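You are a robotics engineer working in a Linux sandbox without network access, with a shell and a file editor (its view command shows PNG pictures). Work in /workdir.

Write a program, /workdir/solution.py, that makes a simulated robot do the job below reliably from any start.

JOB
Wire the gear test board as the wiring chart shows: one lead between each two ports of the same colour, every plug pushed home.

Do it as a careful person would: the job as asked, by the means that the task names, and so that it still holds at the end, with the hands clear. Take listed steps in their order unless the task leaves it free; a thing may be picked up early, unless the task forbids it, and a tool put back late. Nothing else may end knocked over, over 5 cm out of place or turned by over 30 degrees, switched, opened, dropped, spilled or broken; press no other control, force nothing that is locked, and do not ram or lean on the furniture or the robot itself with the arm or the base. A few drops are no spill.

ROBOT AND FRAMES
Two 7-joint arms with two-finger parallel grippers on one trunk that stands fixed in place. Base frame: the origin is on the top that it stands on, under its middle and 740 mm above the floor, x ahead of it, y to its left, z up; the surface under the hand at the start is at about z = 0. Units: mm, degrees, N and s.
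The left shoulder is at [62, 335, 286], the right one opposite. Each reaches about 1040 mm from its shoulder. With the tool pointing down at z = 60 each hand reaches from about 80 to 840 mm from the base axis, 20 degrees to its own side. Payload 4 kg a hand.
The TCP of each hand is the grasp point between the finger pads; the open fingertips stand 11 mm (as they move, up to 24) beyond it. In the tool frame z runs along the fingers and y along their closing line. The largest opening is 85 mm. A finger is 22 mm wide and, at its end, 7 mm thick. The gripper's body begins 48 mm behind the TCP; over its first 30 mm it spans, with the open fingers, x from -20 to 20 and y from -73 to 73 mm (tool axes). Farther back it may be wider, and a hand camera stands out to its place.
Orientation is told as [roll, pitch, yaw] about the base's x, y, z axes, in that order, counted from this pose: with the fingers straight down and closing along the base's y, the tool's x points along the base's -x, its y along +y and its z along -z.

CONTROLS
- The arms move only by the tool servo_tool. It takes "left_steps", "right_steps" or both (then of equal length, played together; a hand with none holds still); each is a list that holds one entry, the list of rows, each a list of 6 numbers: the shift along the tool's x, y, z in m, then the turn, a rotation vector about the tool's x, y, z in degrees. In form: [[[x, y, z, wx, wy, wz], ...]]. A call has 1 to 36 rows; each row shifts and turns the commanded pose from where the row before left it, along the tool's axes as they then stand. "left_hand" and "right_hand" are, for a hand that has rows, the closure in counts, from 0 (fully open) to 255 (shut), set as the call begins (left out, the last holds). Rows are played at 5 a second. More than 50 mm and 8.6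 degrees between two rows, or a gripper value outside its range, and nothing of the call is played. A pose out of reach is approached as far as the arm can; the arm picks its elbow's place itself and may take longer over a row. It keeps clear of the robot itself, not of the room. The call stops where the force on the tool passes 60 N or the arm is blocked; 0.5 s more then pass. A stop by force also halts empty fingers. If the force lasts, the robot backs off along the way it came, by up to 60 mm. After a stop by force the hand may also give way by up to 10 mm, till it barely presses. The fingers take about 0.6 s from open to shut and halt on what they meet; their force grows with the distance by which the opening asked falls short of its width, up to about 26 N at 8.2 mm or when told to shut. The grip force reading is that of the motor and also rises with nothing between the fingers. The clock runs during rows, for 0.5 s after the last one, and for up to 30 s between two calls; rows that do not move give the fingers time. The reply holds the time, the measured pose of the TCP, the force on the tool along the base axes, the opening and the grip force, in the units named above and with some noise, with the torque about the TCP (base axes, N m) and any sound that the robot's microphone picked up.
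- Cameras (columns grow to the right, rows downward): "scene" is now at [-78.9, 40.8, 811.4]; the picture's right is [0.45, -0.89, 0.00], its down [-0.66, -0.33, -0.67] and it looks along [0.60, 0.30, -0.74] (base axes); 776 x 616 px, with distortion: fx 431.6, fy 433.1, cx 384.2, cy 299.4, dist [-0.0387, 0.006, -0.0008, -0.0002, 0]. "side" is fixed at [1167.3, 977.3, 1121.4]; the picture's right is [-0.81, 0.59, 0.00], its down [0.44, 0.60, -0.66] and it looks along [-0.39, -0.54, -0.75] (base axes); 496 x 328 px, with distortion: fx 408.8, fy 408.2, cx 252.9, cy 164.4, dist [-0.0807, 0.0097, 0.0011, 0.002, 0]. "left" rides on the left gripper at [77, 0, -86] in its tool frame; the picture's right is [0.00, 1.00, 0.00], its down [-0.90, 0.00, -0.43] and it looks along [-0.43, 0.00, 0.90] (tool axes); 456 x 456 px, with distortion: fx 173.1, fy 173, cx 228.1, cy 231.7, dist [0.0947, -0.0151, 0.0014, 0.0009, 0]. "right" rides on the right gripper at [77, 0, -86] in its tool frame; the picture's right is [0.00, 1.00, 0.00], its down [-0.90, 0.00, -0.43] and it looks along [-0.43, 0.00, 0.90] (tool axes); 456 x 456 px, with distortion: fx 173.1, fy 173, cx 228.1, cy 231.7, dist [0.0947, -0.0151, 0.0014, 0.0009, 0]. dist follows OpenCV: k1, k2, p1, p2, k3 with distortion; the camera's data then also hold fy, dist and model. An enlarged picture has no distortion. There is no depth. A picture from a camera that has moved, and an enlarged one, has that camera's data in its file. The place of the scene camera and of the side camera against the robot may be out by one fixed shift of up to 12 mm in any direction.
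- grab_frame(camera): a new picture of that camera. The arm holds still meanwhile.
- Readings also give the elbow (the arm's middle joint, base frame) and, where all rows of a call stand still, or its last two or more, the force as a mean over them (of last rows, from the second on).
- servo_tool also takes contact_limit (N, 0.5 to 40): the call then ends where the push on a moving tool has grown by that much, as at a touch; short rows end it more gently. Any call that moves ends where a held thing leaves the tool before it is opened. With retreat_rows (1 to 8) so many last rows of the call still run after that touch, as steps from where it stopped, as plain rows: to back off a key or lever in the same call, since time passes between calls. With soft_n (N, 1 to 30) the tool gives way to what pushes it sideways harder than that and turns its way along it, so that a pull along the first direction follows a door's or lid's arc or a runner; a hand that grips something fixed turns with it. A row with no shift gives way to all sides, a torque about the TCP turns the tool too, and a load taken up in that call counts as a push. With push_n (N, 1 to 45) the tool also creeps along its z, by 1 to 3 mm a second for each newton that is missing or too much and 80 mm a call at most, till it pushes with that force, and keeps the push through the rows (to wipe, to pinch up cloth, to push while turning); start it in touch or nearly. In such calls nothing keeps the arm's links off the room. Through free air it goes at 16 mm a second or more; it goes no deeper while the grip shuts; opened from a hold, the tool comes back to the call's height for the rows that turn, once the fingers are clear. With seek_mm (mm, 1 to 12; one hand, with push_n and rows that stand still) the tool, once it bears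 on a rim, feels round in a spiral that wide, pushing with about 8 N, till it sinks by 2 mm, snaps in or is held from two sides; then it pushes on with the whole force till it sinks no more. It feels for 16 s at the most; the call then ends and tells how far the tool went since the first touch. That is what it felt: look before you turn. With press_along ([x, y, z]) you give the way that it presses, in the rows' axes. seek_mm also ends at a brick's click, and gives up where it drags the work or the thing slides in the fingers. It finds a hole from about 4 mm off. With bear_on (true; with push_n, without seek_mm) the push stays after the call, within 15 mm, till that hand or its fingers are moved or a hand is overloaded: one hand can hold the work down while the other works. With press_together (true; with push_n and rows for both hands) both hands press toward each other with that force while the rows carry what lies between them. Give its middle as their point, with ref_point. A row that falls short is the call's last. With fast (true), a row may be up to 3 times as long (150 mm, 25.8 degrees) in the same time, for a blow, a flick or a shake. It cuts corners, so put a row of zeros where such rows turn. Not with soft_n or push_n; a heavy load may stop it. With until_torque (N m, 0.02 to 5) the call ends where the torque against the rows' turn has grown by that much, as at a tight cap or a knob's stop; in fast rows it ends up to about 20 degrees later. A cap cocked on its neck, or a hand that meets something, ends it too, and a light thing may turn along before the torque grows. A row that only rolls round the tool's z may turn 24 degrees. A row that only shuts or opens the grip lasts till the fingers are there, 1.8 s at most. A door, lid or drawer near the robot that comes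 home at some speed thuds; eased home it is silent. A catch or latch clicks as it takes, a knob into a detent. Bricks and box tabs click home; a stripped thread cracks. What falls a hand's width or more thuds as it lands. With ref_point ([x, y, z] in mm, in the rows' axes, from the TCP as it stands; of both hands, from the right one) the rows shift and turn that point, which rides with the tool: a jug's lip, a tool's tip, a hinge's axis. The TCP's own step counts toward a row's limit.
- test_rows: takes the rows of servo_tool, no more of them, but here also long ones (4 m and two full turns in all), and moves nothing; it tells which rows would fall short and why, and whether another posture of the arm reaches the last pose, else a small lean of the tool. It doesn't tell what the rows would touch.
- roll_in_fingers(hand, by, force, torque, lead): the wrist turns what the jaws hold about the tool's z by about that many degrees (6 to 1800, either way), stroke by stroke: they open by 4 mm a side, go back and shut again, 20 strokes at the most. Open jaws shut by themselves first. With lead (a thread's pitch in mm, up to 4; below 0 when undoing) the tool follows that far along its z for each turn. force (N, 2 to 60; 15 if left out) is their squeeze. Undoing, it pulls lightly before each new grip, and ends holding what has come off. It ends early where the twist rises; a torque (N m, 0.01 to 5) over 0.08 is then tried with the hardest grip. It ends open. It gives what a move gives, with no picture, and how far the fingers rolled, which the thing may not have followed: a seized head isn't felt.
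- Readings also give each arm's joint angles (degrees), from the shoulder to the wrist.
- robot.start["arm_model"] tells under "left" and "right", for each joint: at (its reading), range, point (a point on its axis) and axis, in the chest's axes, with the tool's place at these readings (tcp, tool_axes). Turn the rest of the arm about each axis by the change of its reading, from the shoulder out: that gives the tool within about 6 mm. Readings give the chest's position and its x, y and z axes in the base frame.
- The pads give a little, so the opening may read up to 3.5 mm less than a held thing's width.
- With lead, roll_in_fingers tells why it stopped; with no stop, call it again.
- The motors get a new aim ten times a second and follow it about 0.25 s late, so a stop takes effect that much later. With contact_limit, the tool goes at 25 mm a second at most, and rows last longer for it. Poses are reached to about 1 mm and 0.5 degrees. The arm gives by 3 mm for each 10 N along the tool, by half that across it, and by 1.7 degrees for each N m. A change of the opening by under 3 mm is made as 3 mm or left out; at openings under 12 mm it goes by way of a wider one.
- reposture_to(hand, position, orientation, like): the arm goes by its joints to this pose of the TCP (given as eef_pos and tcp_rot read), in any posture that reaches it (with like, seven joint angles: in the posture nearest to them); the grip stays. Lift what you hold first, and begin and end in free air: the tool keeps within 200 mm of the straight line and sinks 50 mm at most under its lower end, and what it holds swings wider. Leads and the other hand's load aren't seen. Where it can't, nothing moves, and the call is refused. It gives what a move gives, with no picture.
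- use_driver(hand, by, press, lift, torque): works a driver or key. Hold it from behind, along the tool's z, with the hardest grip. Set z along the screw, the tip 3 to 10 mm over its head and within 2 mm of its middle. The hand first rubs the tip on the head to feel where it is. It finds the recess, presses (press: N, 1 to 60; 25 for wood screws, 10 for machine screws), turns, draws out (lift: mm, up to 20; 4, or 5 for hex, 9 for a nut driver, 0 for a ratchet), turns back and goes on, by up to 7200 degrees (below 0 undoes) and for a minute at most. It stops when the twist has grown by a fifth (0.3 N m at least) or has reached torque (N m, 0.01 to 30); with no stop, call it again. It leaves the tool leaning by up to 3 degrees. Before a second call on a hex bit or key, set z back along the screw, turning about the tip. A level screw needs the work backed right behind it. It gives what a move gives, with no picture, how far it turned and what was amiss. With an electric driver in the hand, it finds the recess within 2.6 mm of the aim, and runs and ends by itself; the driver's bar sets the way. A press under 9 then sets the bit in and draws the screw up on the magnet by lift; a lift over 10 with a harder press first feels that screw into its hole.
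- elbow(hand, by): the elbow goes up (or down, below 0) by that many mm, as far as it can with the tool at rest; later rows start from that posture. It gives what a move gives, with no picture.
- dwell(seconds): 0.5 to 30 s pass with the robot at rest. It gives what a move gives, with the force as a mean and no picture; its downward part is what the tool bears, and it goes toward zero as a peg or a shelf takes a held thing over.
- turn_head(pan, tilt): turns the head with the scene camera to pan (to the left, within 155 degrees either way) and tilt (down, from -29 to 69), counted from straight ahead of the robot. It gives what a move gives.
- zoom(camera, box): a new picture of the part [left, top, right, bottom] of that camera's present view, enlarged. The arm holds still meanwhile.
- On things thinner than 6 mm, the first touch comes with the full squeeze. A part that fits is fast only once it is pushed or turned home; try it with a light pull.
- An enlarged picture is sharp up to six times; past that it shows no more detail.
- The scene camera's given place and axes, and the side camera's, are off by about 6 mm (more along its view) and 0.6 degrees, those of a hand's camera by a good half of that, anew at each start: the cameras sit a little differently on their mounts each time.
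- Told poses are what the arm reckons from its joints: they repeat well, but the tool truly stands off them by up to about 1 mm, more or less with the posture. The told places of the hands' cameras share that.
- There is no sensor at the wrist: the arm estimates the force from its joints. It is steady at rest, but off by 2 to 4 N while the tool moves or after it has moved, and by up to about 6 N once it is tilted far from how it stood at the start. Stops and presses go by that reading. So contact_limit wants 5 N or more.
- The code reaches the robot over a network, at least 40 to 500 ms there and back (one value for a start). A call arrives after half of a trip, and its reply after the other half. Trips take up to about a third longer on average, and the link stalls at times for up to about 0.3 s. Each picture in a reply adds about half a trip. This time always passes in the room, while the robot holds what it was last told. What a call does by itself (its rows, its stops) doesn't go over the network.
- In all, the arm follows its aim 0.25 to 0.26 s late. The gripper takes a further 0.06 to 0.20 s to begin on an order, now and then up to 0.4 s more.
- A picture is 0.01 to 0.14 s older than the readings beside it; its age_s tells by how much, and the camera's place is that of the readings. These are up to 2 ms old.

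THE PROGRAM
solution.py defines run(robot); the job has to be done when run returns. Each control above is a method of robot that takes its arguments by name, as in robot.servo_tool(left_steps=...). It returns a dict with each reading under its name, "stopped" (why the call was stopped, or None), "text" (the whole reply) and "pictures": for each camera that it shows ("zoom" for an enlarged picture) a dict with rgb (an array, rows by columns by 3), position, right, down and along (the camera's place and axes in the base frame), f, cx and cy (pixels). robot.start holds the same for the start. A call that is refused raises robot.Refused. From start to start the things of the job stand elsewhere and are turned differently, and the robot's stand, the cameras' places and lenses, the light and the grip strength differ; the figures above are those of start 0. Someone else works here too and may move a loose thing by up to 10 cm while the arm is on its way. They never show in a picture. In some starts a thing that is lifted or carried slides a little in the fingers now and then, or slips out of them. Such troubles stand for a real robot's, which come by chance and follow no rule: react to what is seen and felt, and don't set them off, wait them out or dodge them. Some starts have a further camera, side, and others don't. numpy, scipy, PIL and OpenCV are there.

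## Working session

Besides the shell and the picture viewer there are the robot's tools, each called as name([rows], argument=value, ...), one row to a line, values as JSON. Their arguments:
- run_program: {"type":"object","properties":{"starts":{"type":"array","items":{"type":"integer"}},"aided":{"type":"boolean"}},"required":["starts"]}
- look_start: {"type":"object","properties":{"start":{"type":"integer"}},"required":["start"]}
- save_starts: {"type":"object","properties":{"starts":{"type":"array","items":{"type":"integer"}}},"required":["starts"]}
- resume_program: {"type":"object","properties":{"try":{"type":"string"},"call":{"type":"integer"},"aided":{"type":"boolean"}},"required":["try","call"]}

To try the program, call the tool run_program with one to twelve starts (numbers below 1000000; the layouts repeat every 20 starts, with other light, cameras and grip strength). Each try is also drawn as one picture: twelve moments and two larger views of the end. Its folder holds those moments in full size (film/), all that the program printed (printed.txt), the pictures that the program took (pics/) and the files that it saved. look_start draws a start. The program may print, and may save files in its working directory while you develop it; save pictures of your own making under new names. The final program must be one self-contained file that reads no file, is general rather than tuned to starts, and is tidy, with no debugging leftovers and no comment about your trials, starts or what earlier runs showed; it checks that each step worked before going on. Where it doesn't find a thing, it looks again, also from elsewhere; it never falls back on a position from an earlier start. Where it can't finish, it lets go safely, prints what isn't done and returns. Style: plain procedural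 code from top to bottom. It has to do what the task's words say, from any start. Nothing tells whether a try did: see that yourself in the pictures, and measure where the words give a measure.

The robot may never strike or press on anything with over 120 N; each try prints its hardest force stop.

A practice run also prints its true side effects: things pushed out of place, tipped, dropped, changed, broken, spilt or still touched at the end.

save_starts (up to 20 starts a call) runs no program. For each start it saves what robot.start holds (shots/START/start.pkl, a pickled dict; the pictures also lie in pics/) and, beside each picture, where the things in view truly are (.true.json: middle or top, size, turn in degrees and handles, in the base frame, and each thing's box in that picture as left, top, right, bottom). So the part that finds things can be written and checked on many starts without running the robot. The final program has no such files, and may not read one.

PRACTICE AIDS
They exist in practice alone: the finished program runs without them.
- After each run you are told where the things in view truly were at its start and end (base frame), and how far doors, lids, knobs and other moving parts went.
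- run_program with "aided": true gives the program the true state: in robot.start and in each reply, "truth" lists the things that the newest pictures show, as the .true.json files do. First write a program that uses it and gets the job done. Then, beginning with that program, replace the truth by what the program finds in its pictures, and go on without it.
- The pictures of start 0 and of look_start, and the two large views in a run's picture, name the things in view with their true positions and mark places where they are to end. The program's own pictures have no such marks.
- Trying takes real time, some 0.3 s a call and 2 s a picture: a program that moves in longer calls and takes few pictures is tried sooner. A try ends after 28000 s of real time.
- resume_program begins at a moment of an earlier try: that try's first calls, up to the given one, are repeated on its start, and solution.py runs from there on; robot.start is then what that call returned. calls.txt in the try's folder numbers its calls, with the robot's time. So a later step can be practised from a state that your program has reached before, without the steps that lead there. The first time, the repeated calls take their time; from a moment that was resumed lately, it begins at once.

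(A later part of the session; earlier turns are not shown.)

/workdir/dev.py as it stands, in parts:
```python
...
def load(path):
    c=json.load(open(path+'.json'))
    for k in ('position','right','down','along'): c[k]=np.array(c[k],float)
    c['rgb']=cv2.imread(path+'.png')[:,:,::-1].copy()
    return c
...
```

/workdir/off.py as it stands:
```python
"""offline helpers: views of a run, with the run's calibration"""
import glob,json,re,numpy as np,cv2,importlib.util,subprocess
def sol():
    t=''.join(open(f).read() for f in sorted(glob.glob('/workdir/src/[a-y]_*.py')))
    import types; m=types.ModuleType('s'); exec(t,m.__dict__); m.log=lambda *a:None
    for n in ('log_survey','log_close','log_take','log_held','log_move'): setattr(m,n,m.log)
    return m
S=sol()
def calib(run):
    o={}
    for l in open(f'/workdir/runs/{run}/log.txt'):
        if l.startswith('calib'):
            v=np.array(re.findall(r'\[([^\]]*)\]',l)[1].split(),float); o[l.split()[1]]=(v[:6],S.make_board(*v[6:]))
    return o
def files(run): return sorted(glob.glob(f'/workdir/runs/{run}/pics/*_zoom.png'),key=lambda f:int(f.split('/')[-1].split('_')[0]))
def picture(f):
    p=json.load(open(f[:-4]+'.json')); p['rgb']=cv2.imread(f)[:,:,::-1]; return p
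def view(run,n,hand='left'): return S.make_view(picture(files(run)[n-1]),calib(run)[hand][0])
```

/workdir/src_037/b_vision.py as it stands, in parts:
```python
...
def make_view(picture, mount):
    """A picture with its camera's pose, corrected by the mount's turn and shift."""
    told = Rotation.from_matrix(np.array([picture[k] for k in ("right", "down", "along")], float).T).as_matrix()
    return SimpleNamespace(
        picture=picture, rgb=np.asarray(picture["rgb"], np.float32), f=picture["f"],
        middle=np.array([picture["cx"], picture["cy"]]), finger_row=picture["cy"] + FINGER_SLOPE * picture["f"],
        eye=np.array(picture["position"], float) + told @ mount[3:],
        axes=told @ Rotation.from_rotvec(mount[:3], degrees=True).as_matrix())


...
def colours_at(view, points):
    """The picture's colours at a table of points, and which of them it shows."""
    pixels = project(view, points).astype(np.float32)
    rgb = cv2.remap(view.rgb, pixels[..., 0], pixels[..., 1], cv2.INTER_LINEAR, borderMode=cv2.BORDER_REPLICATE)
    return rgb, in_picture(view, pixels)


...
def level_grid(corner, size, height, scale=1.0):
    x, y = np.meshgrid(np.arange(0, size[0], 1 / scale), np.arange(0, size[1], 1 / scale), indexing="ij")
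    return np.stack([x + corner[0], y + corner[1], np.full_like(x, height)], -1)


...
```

View /workdir/v/s183.png

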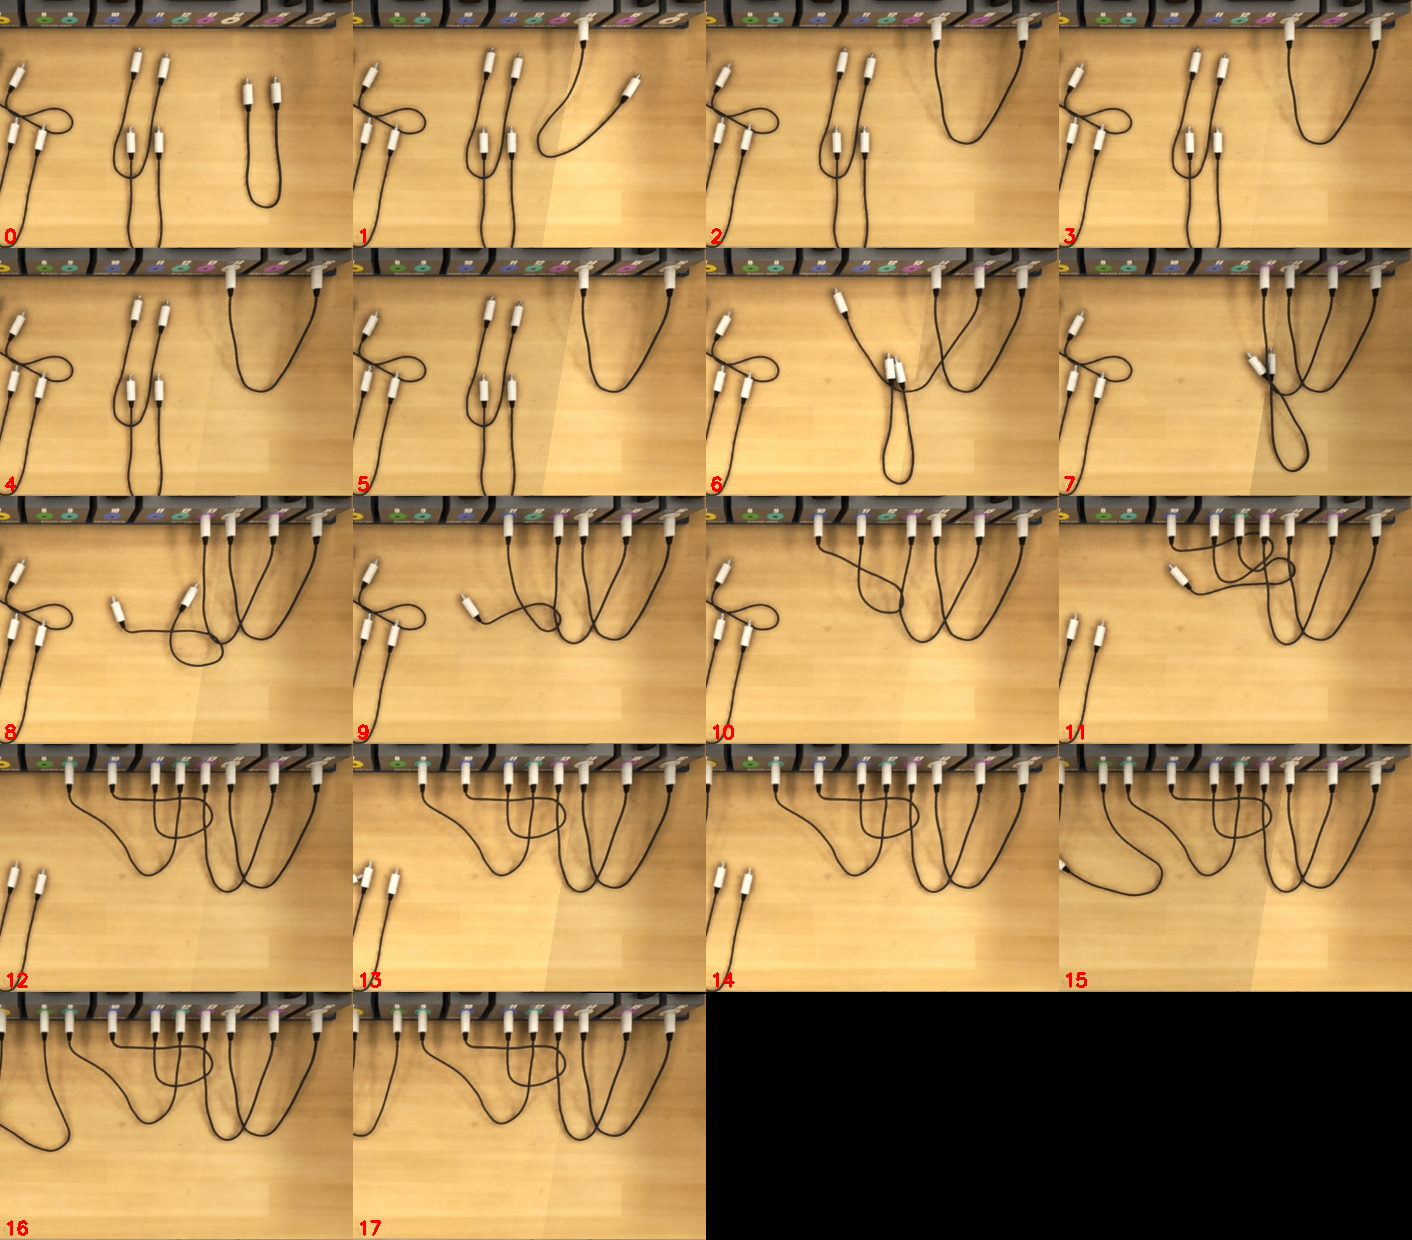

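View /workdir/v/s187.png

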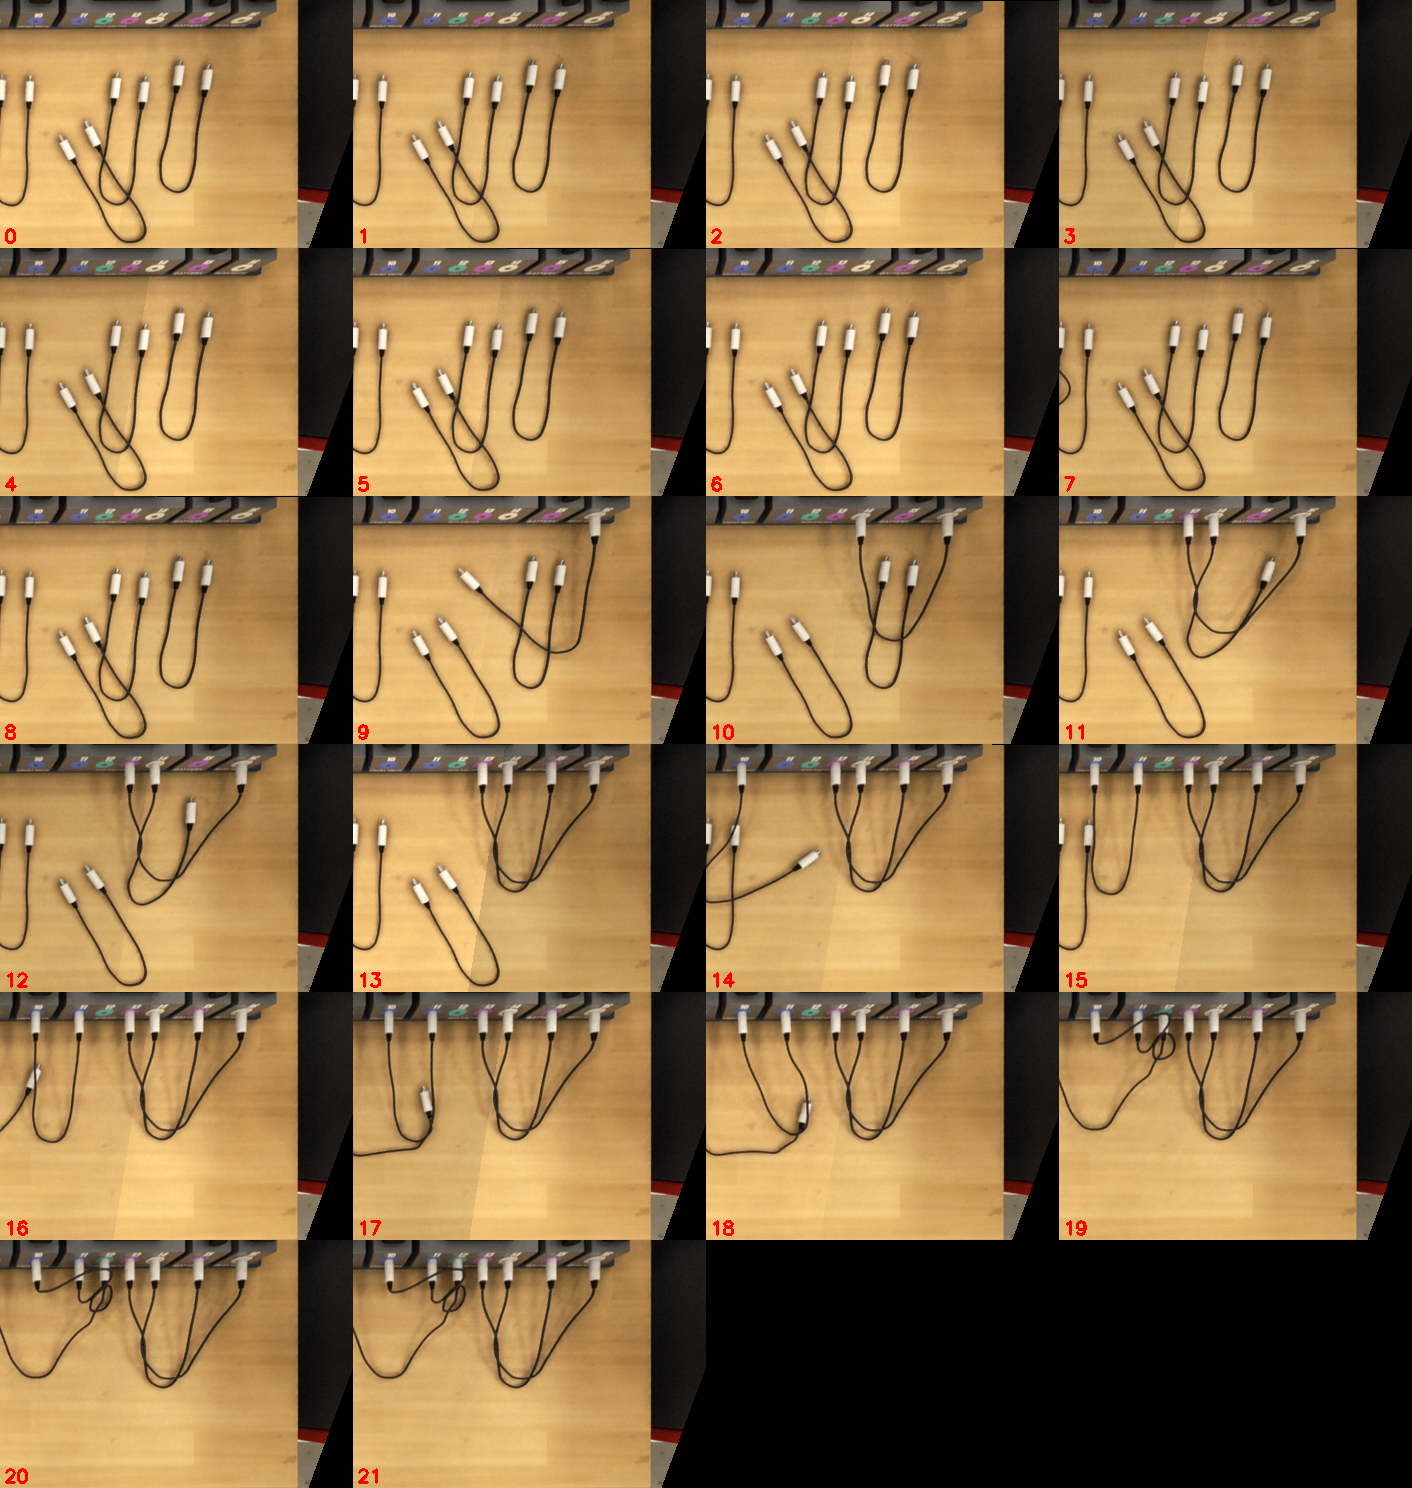

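View /workdir/v/s188.png

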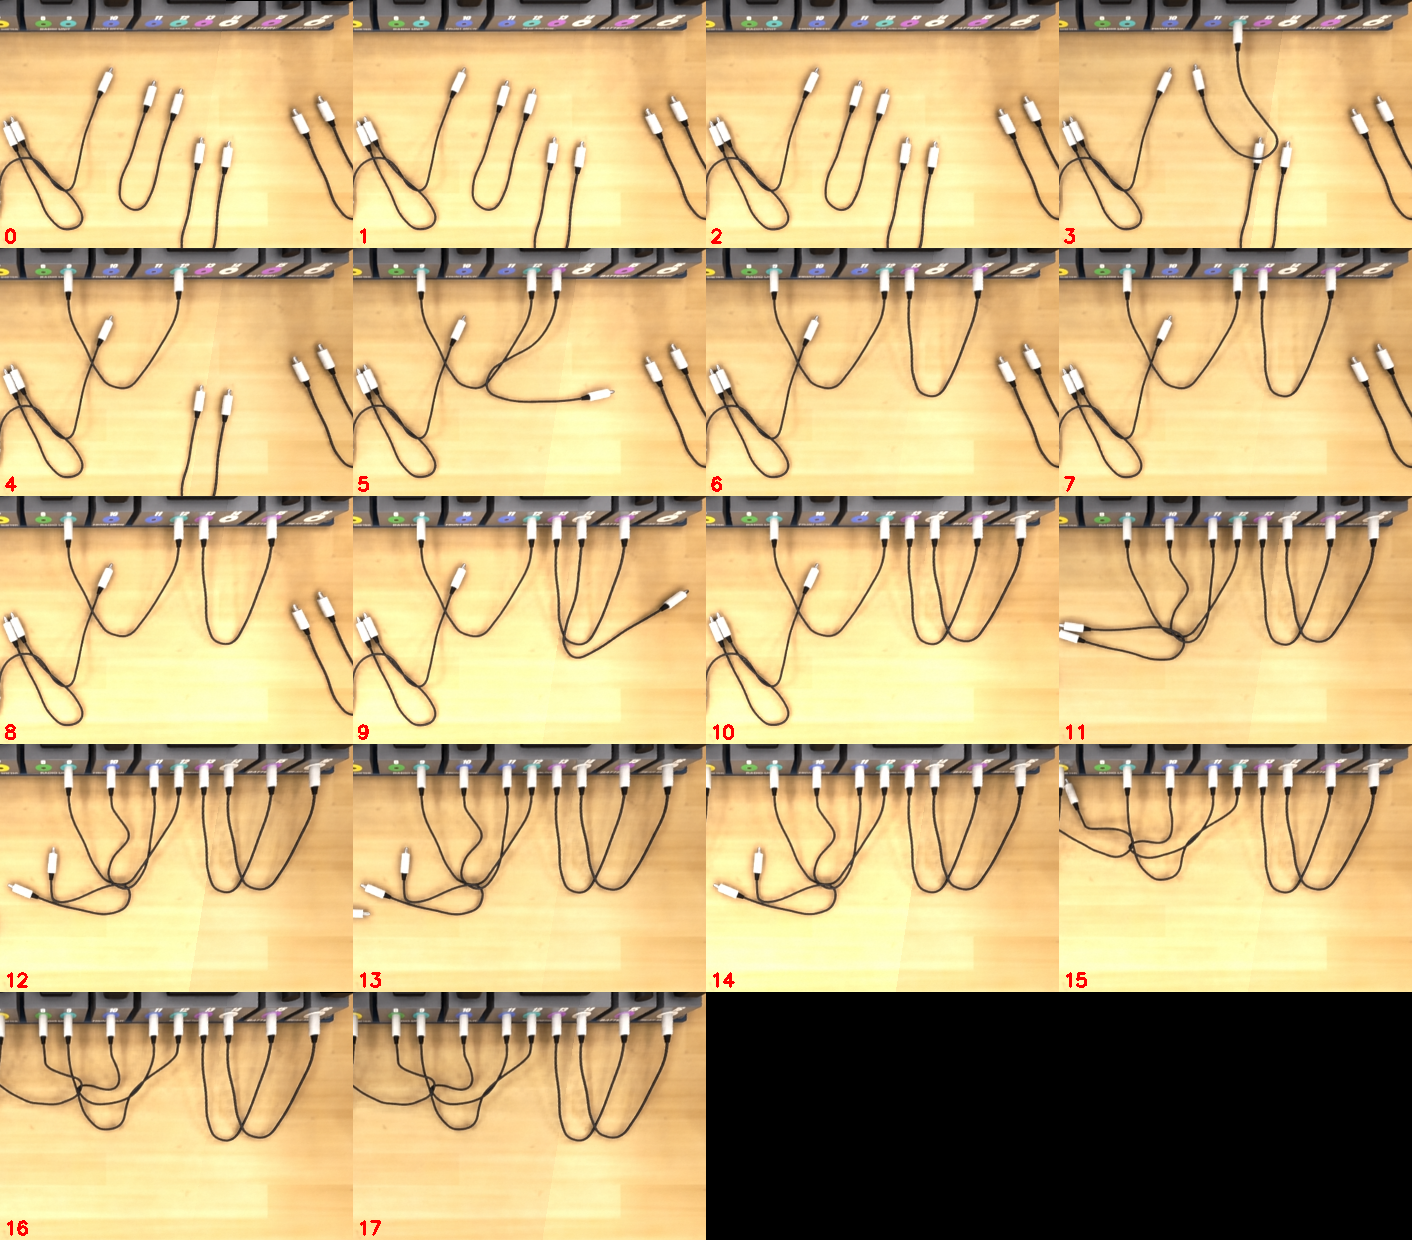

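View /workdir/v/s189.png

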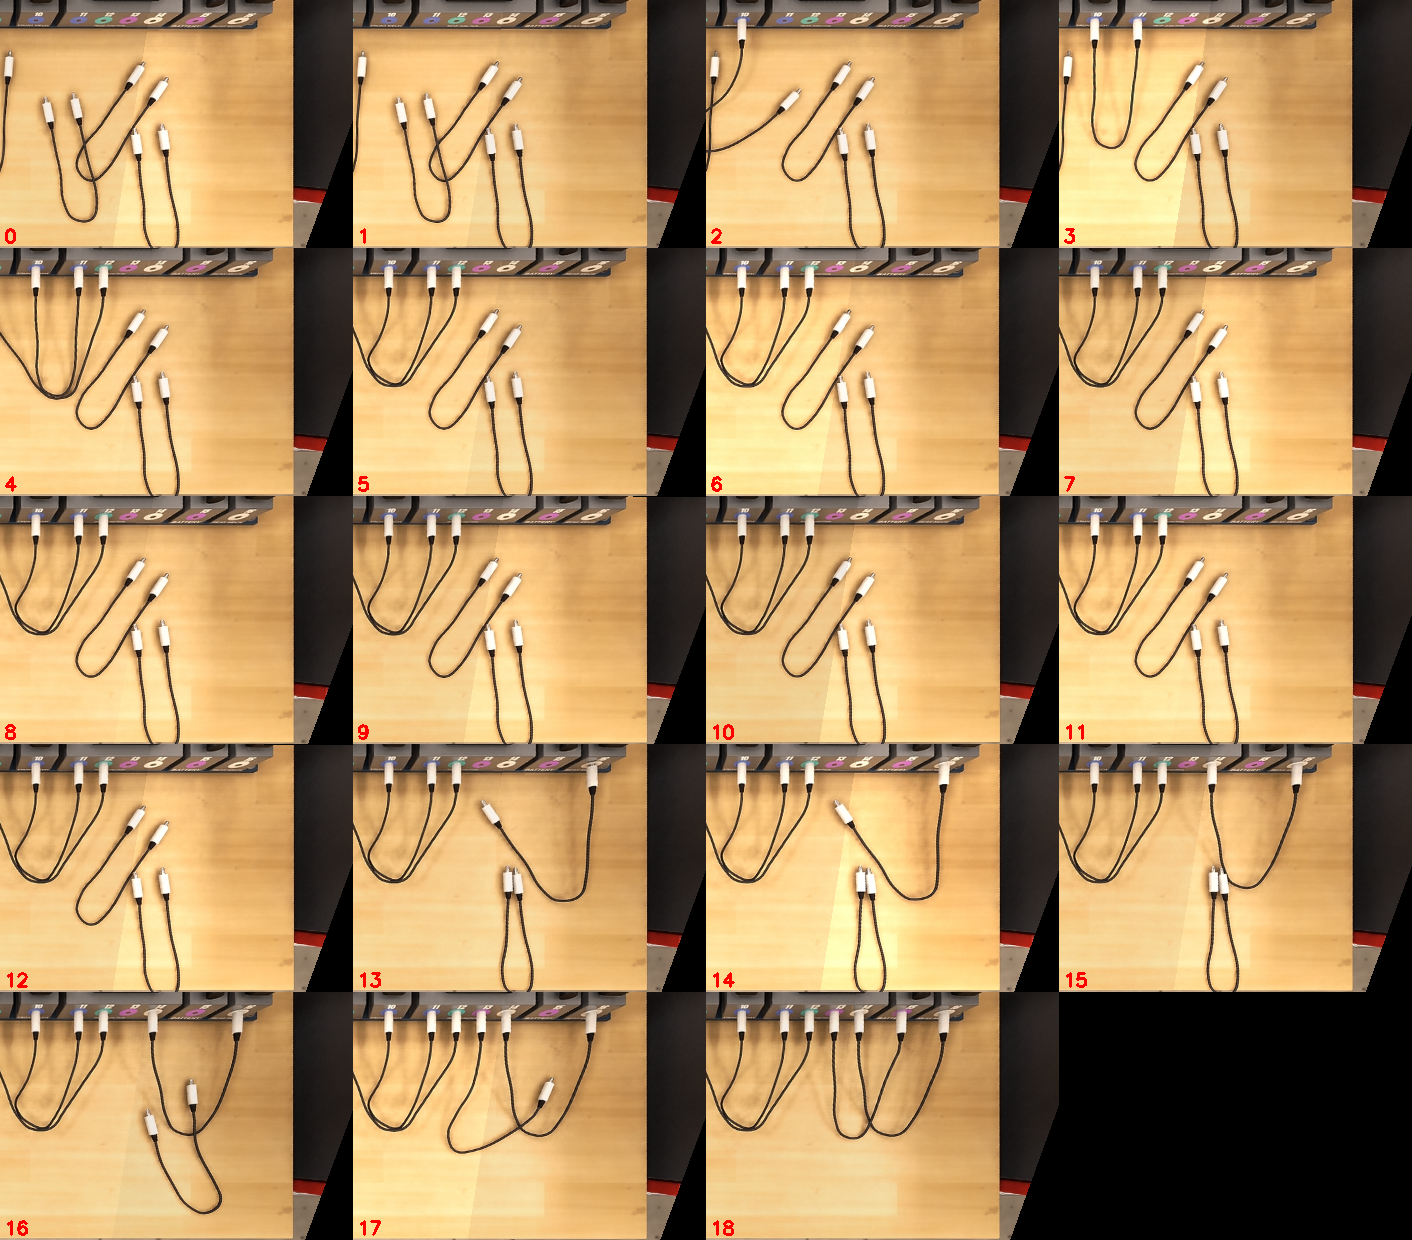

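View /workdir/v/s182.png

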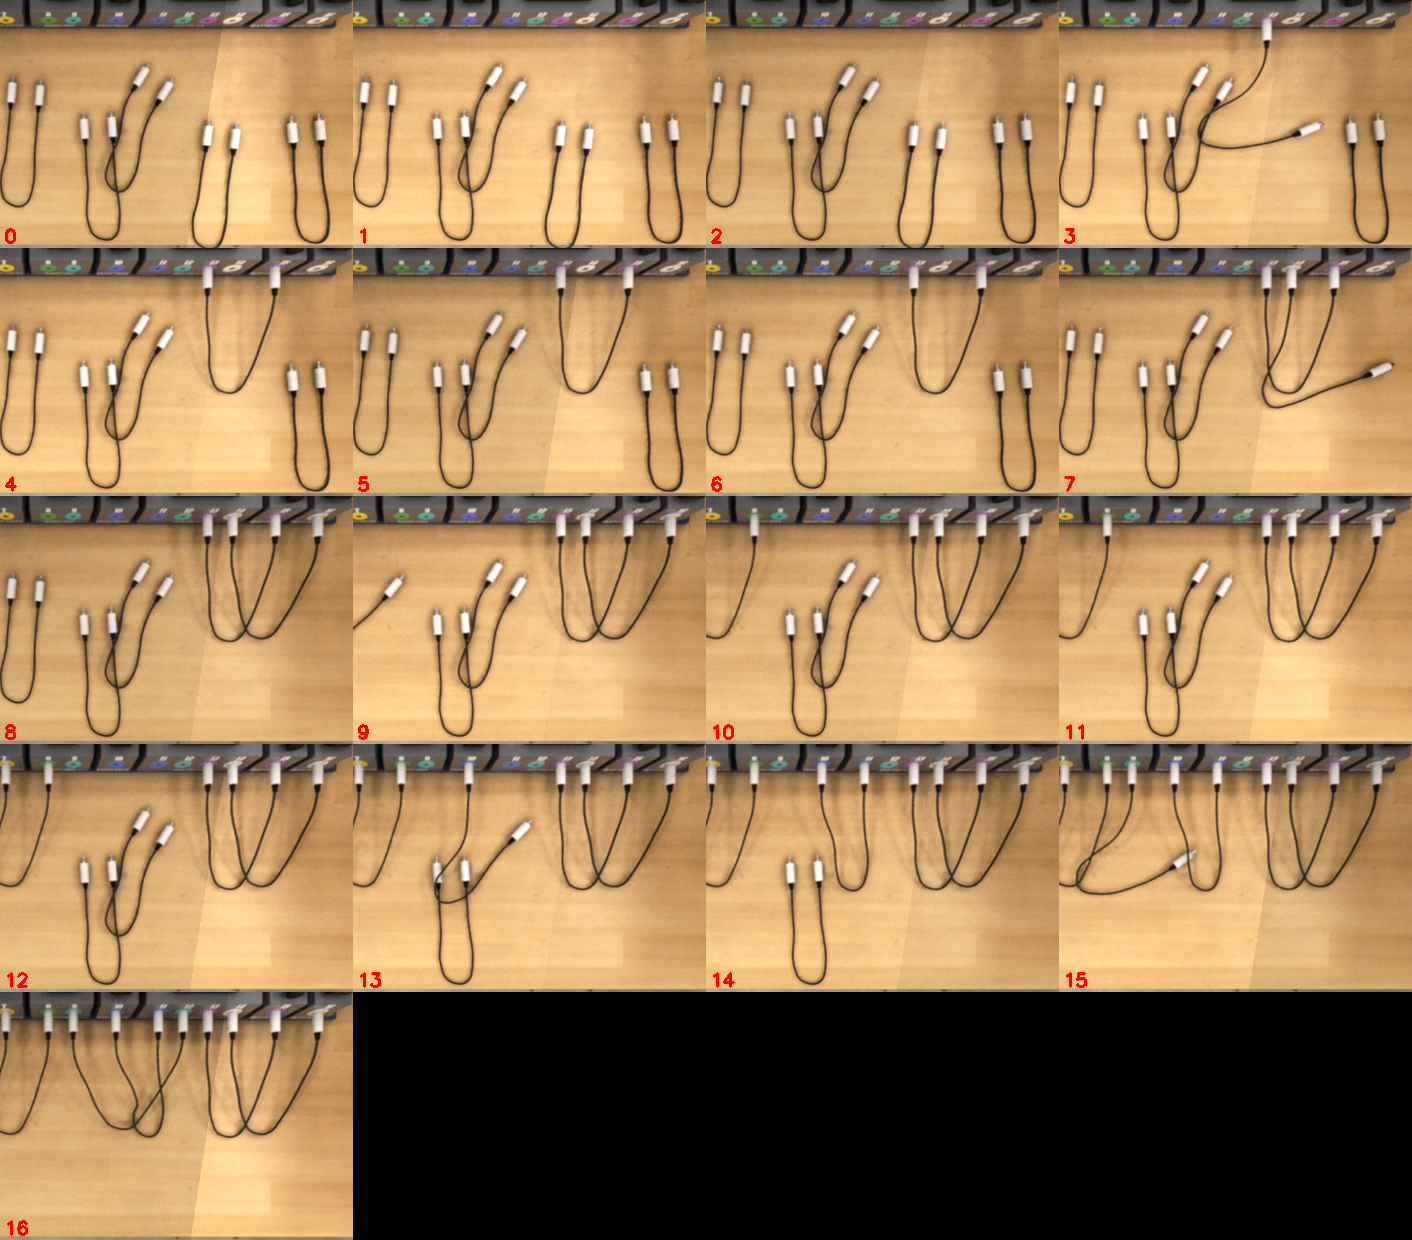

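```bash
cd /workdir && head -30 runs/038_start187/calls.txt | cut -c1-220; echo; for s in 182 183 185 186 187 188 189 191 192 193 196 197; do echo $s $(wc -l < runs/038_start$s/calls.txt) $(tail -1 runs/038_start$s/calls.txt | cut -c1-100); done; grep -il "stop\|left the" runs/038_*/calls.txt
cat > seq2.py <<'EOF'
"""seq2.py RUN... : for each run the overviews, left half of the board"""
import sys
from off import *
rows=[]
for run in sys.argv[1:]:
    fs=files(run)
    js=[json.load(open(f[:-4]+'.json')) for f in fs]
    ov=[i for i in range(len(fs)-2) if js[i]['position'][2]>380 and all(np.linalg.norm(np.subtract(js[i]['position'],js[i+k]['position']))<1 for k in (1,2))]
    e=S.make_view(picture(fs[ov[0]]),np.zeros(6)).eye
    grid=S.level_grid((e[0]-190,e[1]-20),(250,400),15.0,0.6)
    ims=[];last=None
    for n,i in enumerate(ov):
        vs=[S.make_view(picture(f),np.zeros(6)) for f in fs[i:i+3]]
        im=np.zeros(grid.shape,np.uint8)
        for v in (vs[0],vs[2],vs[1]):
            rgb,ok=S.colours_at(v,grid); im[ok]=rgb[ok]
        im=np.ascontiguousarray(im[:,:,::-1]); cv2.putText(im,run[-3:]+':'+str(n),(4,im.shape[0]-6),0,.45,(0,0,255),1); ims.append(im)
    while len(ims)%6: ims.append(0*ims[0])
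    rows+=[np.hstack(ims[i:i+6]) for i in range(0,len(ims),6)]
cv2.imwrite('v/m.png',np.vstack(rows))
EOF
python seq2.py 038_start185 038_start192 038_start189 && cp v/m.png v/l1.png; python seq2.py 038_start183 038_start191 038_start197 && cp v/m.png v/l2.png; ls runs/038_start187/film; ls runs/038_start187/pics | tail -8
```

```text
1 2.3 s servo_tool
2 4.7 s servo_tool
3 12.4 s reposture_to
4 21.3 s reposture_to
5 23.1 s servo_tool
6 23.5 s zoom
7 23.9 s zoom
8 26.7 s servo_tool
9 27.0 s zoom
10 29.2 s servo_tool
11 29.5 s zoom
12 32.7 s servo_tool
13 33.0 s zoom
14 35.4 s servo_tool
15 35.8 s zoom
16 38.6 s servo_tool
17 38.8 s zoom
18 41.8 s servo_tool
19 45.5 s servo_tool
20 48.5 s servo_tool
21 48.8 s zoom
22 51.0 s servo_tool
23 51.3 s zoom
24 53.2 s servo_tool
25 53.5 s zoom
26 55.6 s servo_tool
27 55.9 s zoom
28 57.7 s servo_tool
29 60.5 s servo_tool
30 63.9 s servo_tool

182 518 518 814.1 s zoom
183 569 569 894.3 s zoom
185 511 511 776.3 s zoom
186 570 570 928.6 s zoom
187 632 632 1117.5 s zoom
188 605 605 1053.6 s zoom
189 594 594 880.5 s zoom
191 525 525 807.0 s zoom
192 503 503 745.0 s zoom
193 544 544 873.9 s zoom
196 532 532 1053.2 s zoom
197 515 515 929.7 s zoom
00_0s.png
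01_46s.png
02_82s.png
03_134s.png
04_188s.png
05_267s.png
06_370s.png
07_511s.png
08_665s.png
09_824s.png
10_970s.png
11_1118s.png
653_zoom.json
653_zoom.png
688_zoom.json
688_zoom.png
689_zoom.json
689_zoom.png
690_zoom.json
690_zoom.png
```

View /workdir/v/l1.png

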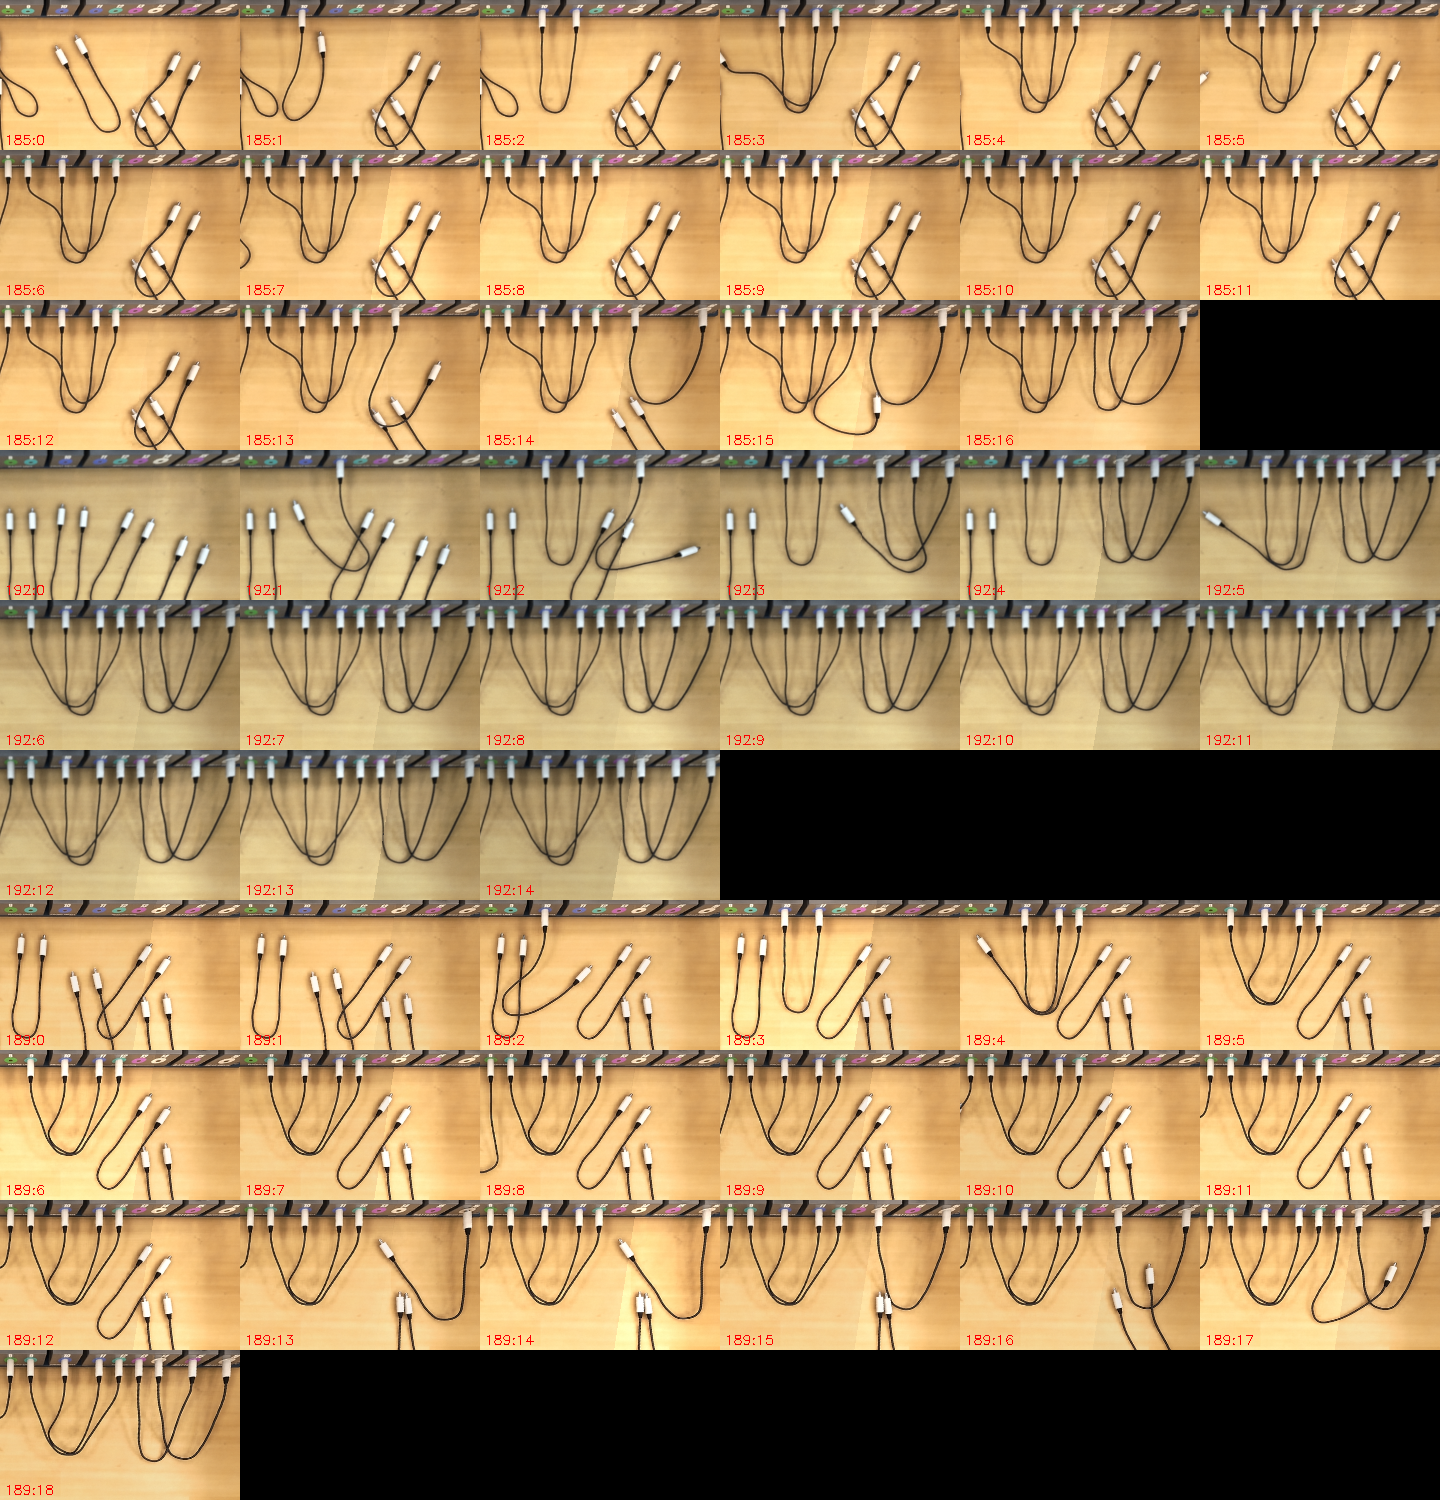

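View /workdir/v/l2.png

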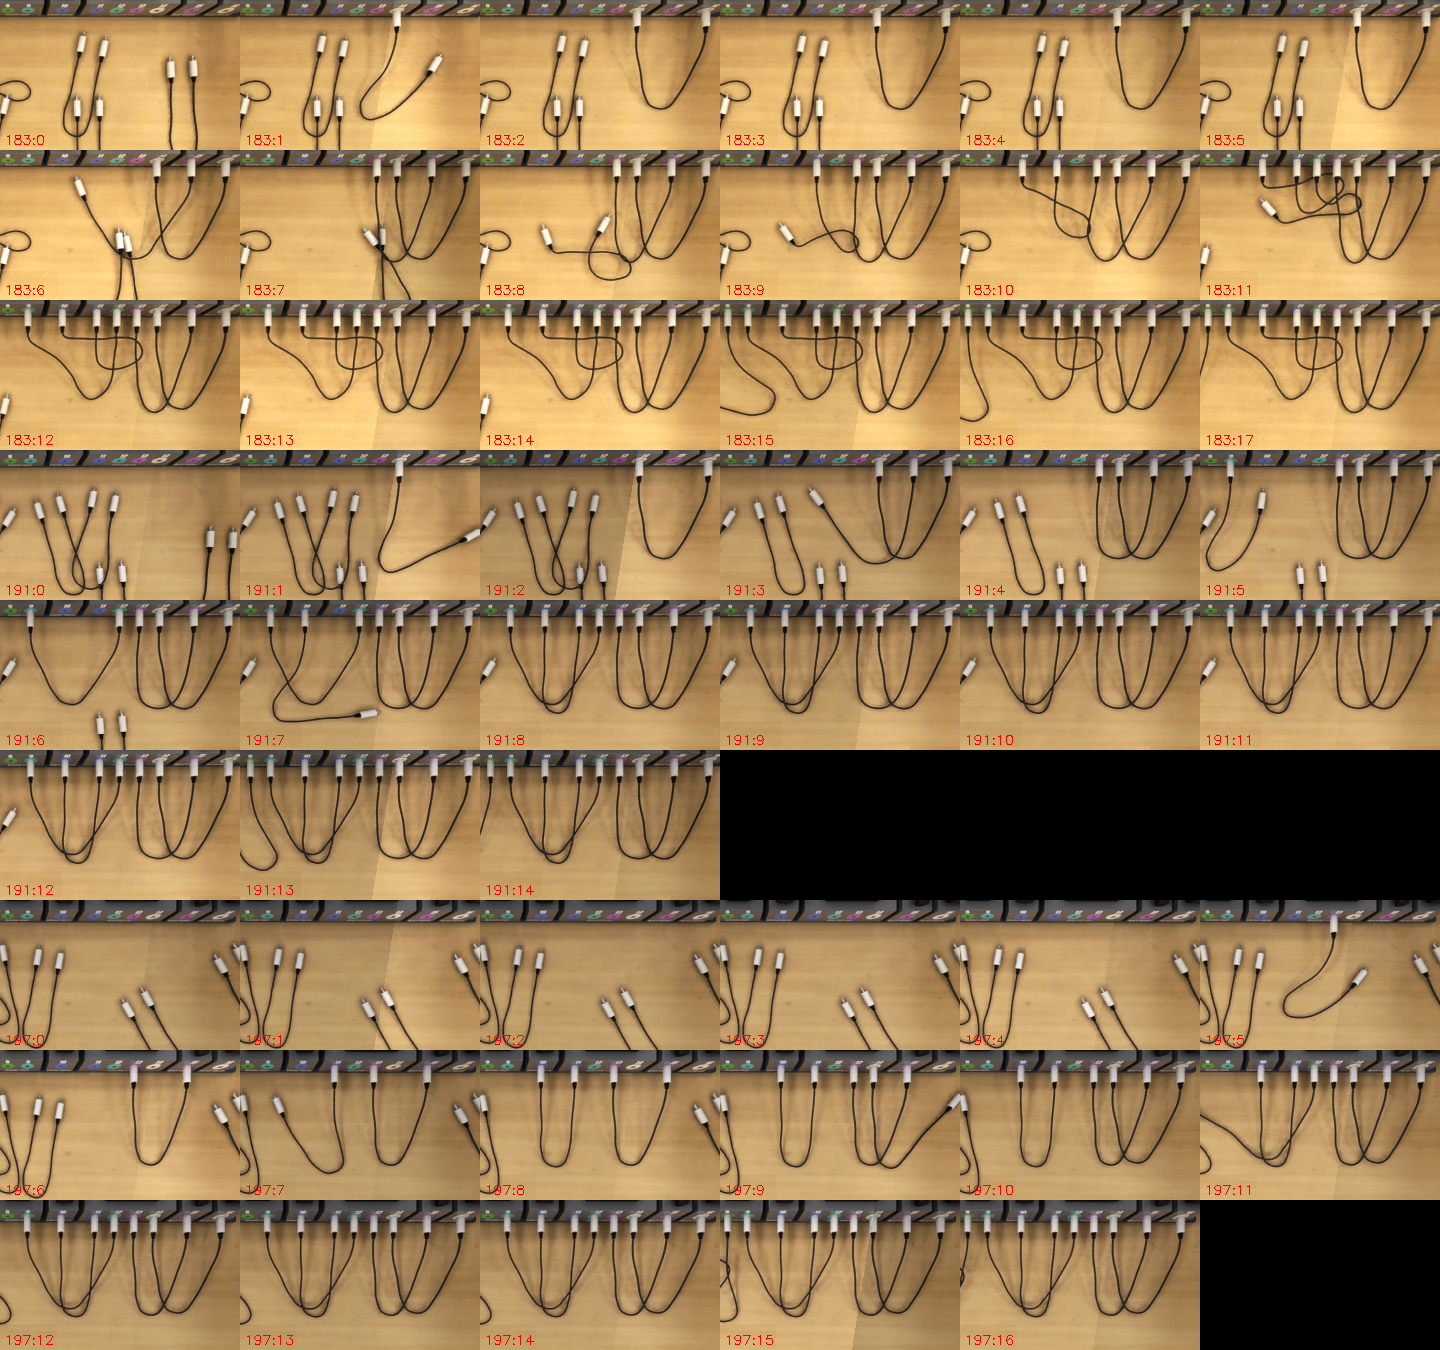

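```bash
cd /workdir && cat > close.py <<'EOF'
from off import *
run='038_start187'
fs=files(run)[-3:]
vs=[S.make_view(picture(f),np.zeros(6)) for f in fs]; e=vs[0].eye
grid=S.level_grid((e[0]-90,e[1]-220),(120,260),30.0,4.0)
im=np.zeros(grid.shape,np.uint8)
for v in (vs[0],vs[2],vs[1]):
    rgb,ok=S.colours_at(v,grid); im[ok]=rgb[ok]
cv2.imwrite('v/c187.png',im[:,:,::-1])
EOF
python close.py
```

```text
(no output)
```

View /workdir/v/c187.png

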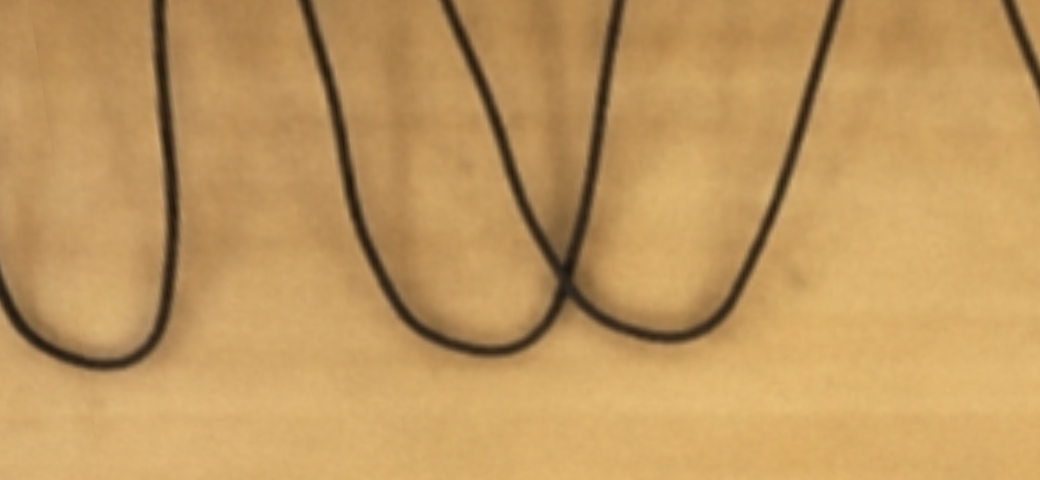

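```bash
cd /workdir && sed -i 's/e\[1\]-20),(250,400)/e[1]-385),(250,400)/' seq2.py && sed -i 's/(e\[0\]-90,e\[1\]-220),(120,260)/(e[0]-205,e[1]+10),(130,250)/' close.py && python seq2.py 038_start185 038_start192 038_start189 && cp v/m.png v/l1.png; python seq2.py 038_start183 038_start191 038_start197 && cp v/m.png v/l2.png; python close.py
```

```text
(no output)
```

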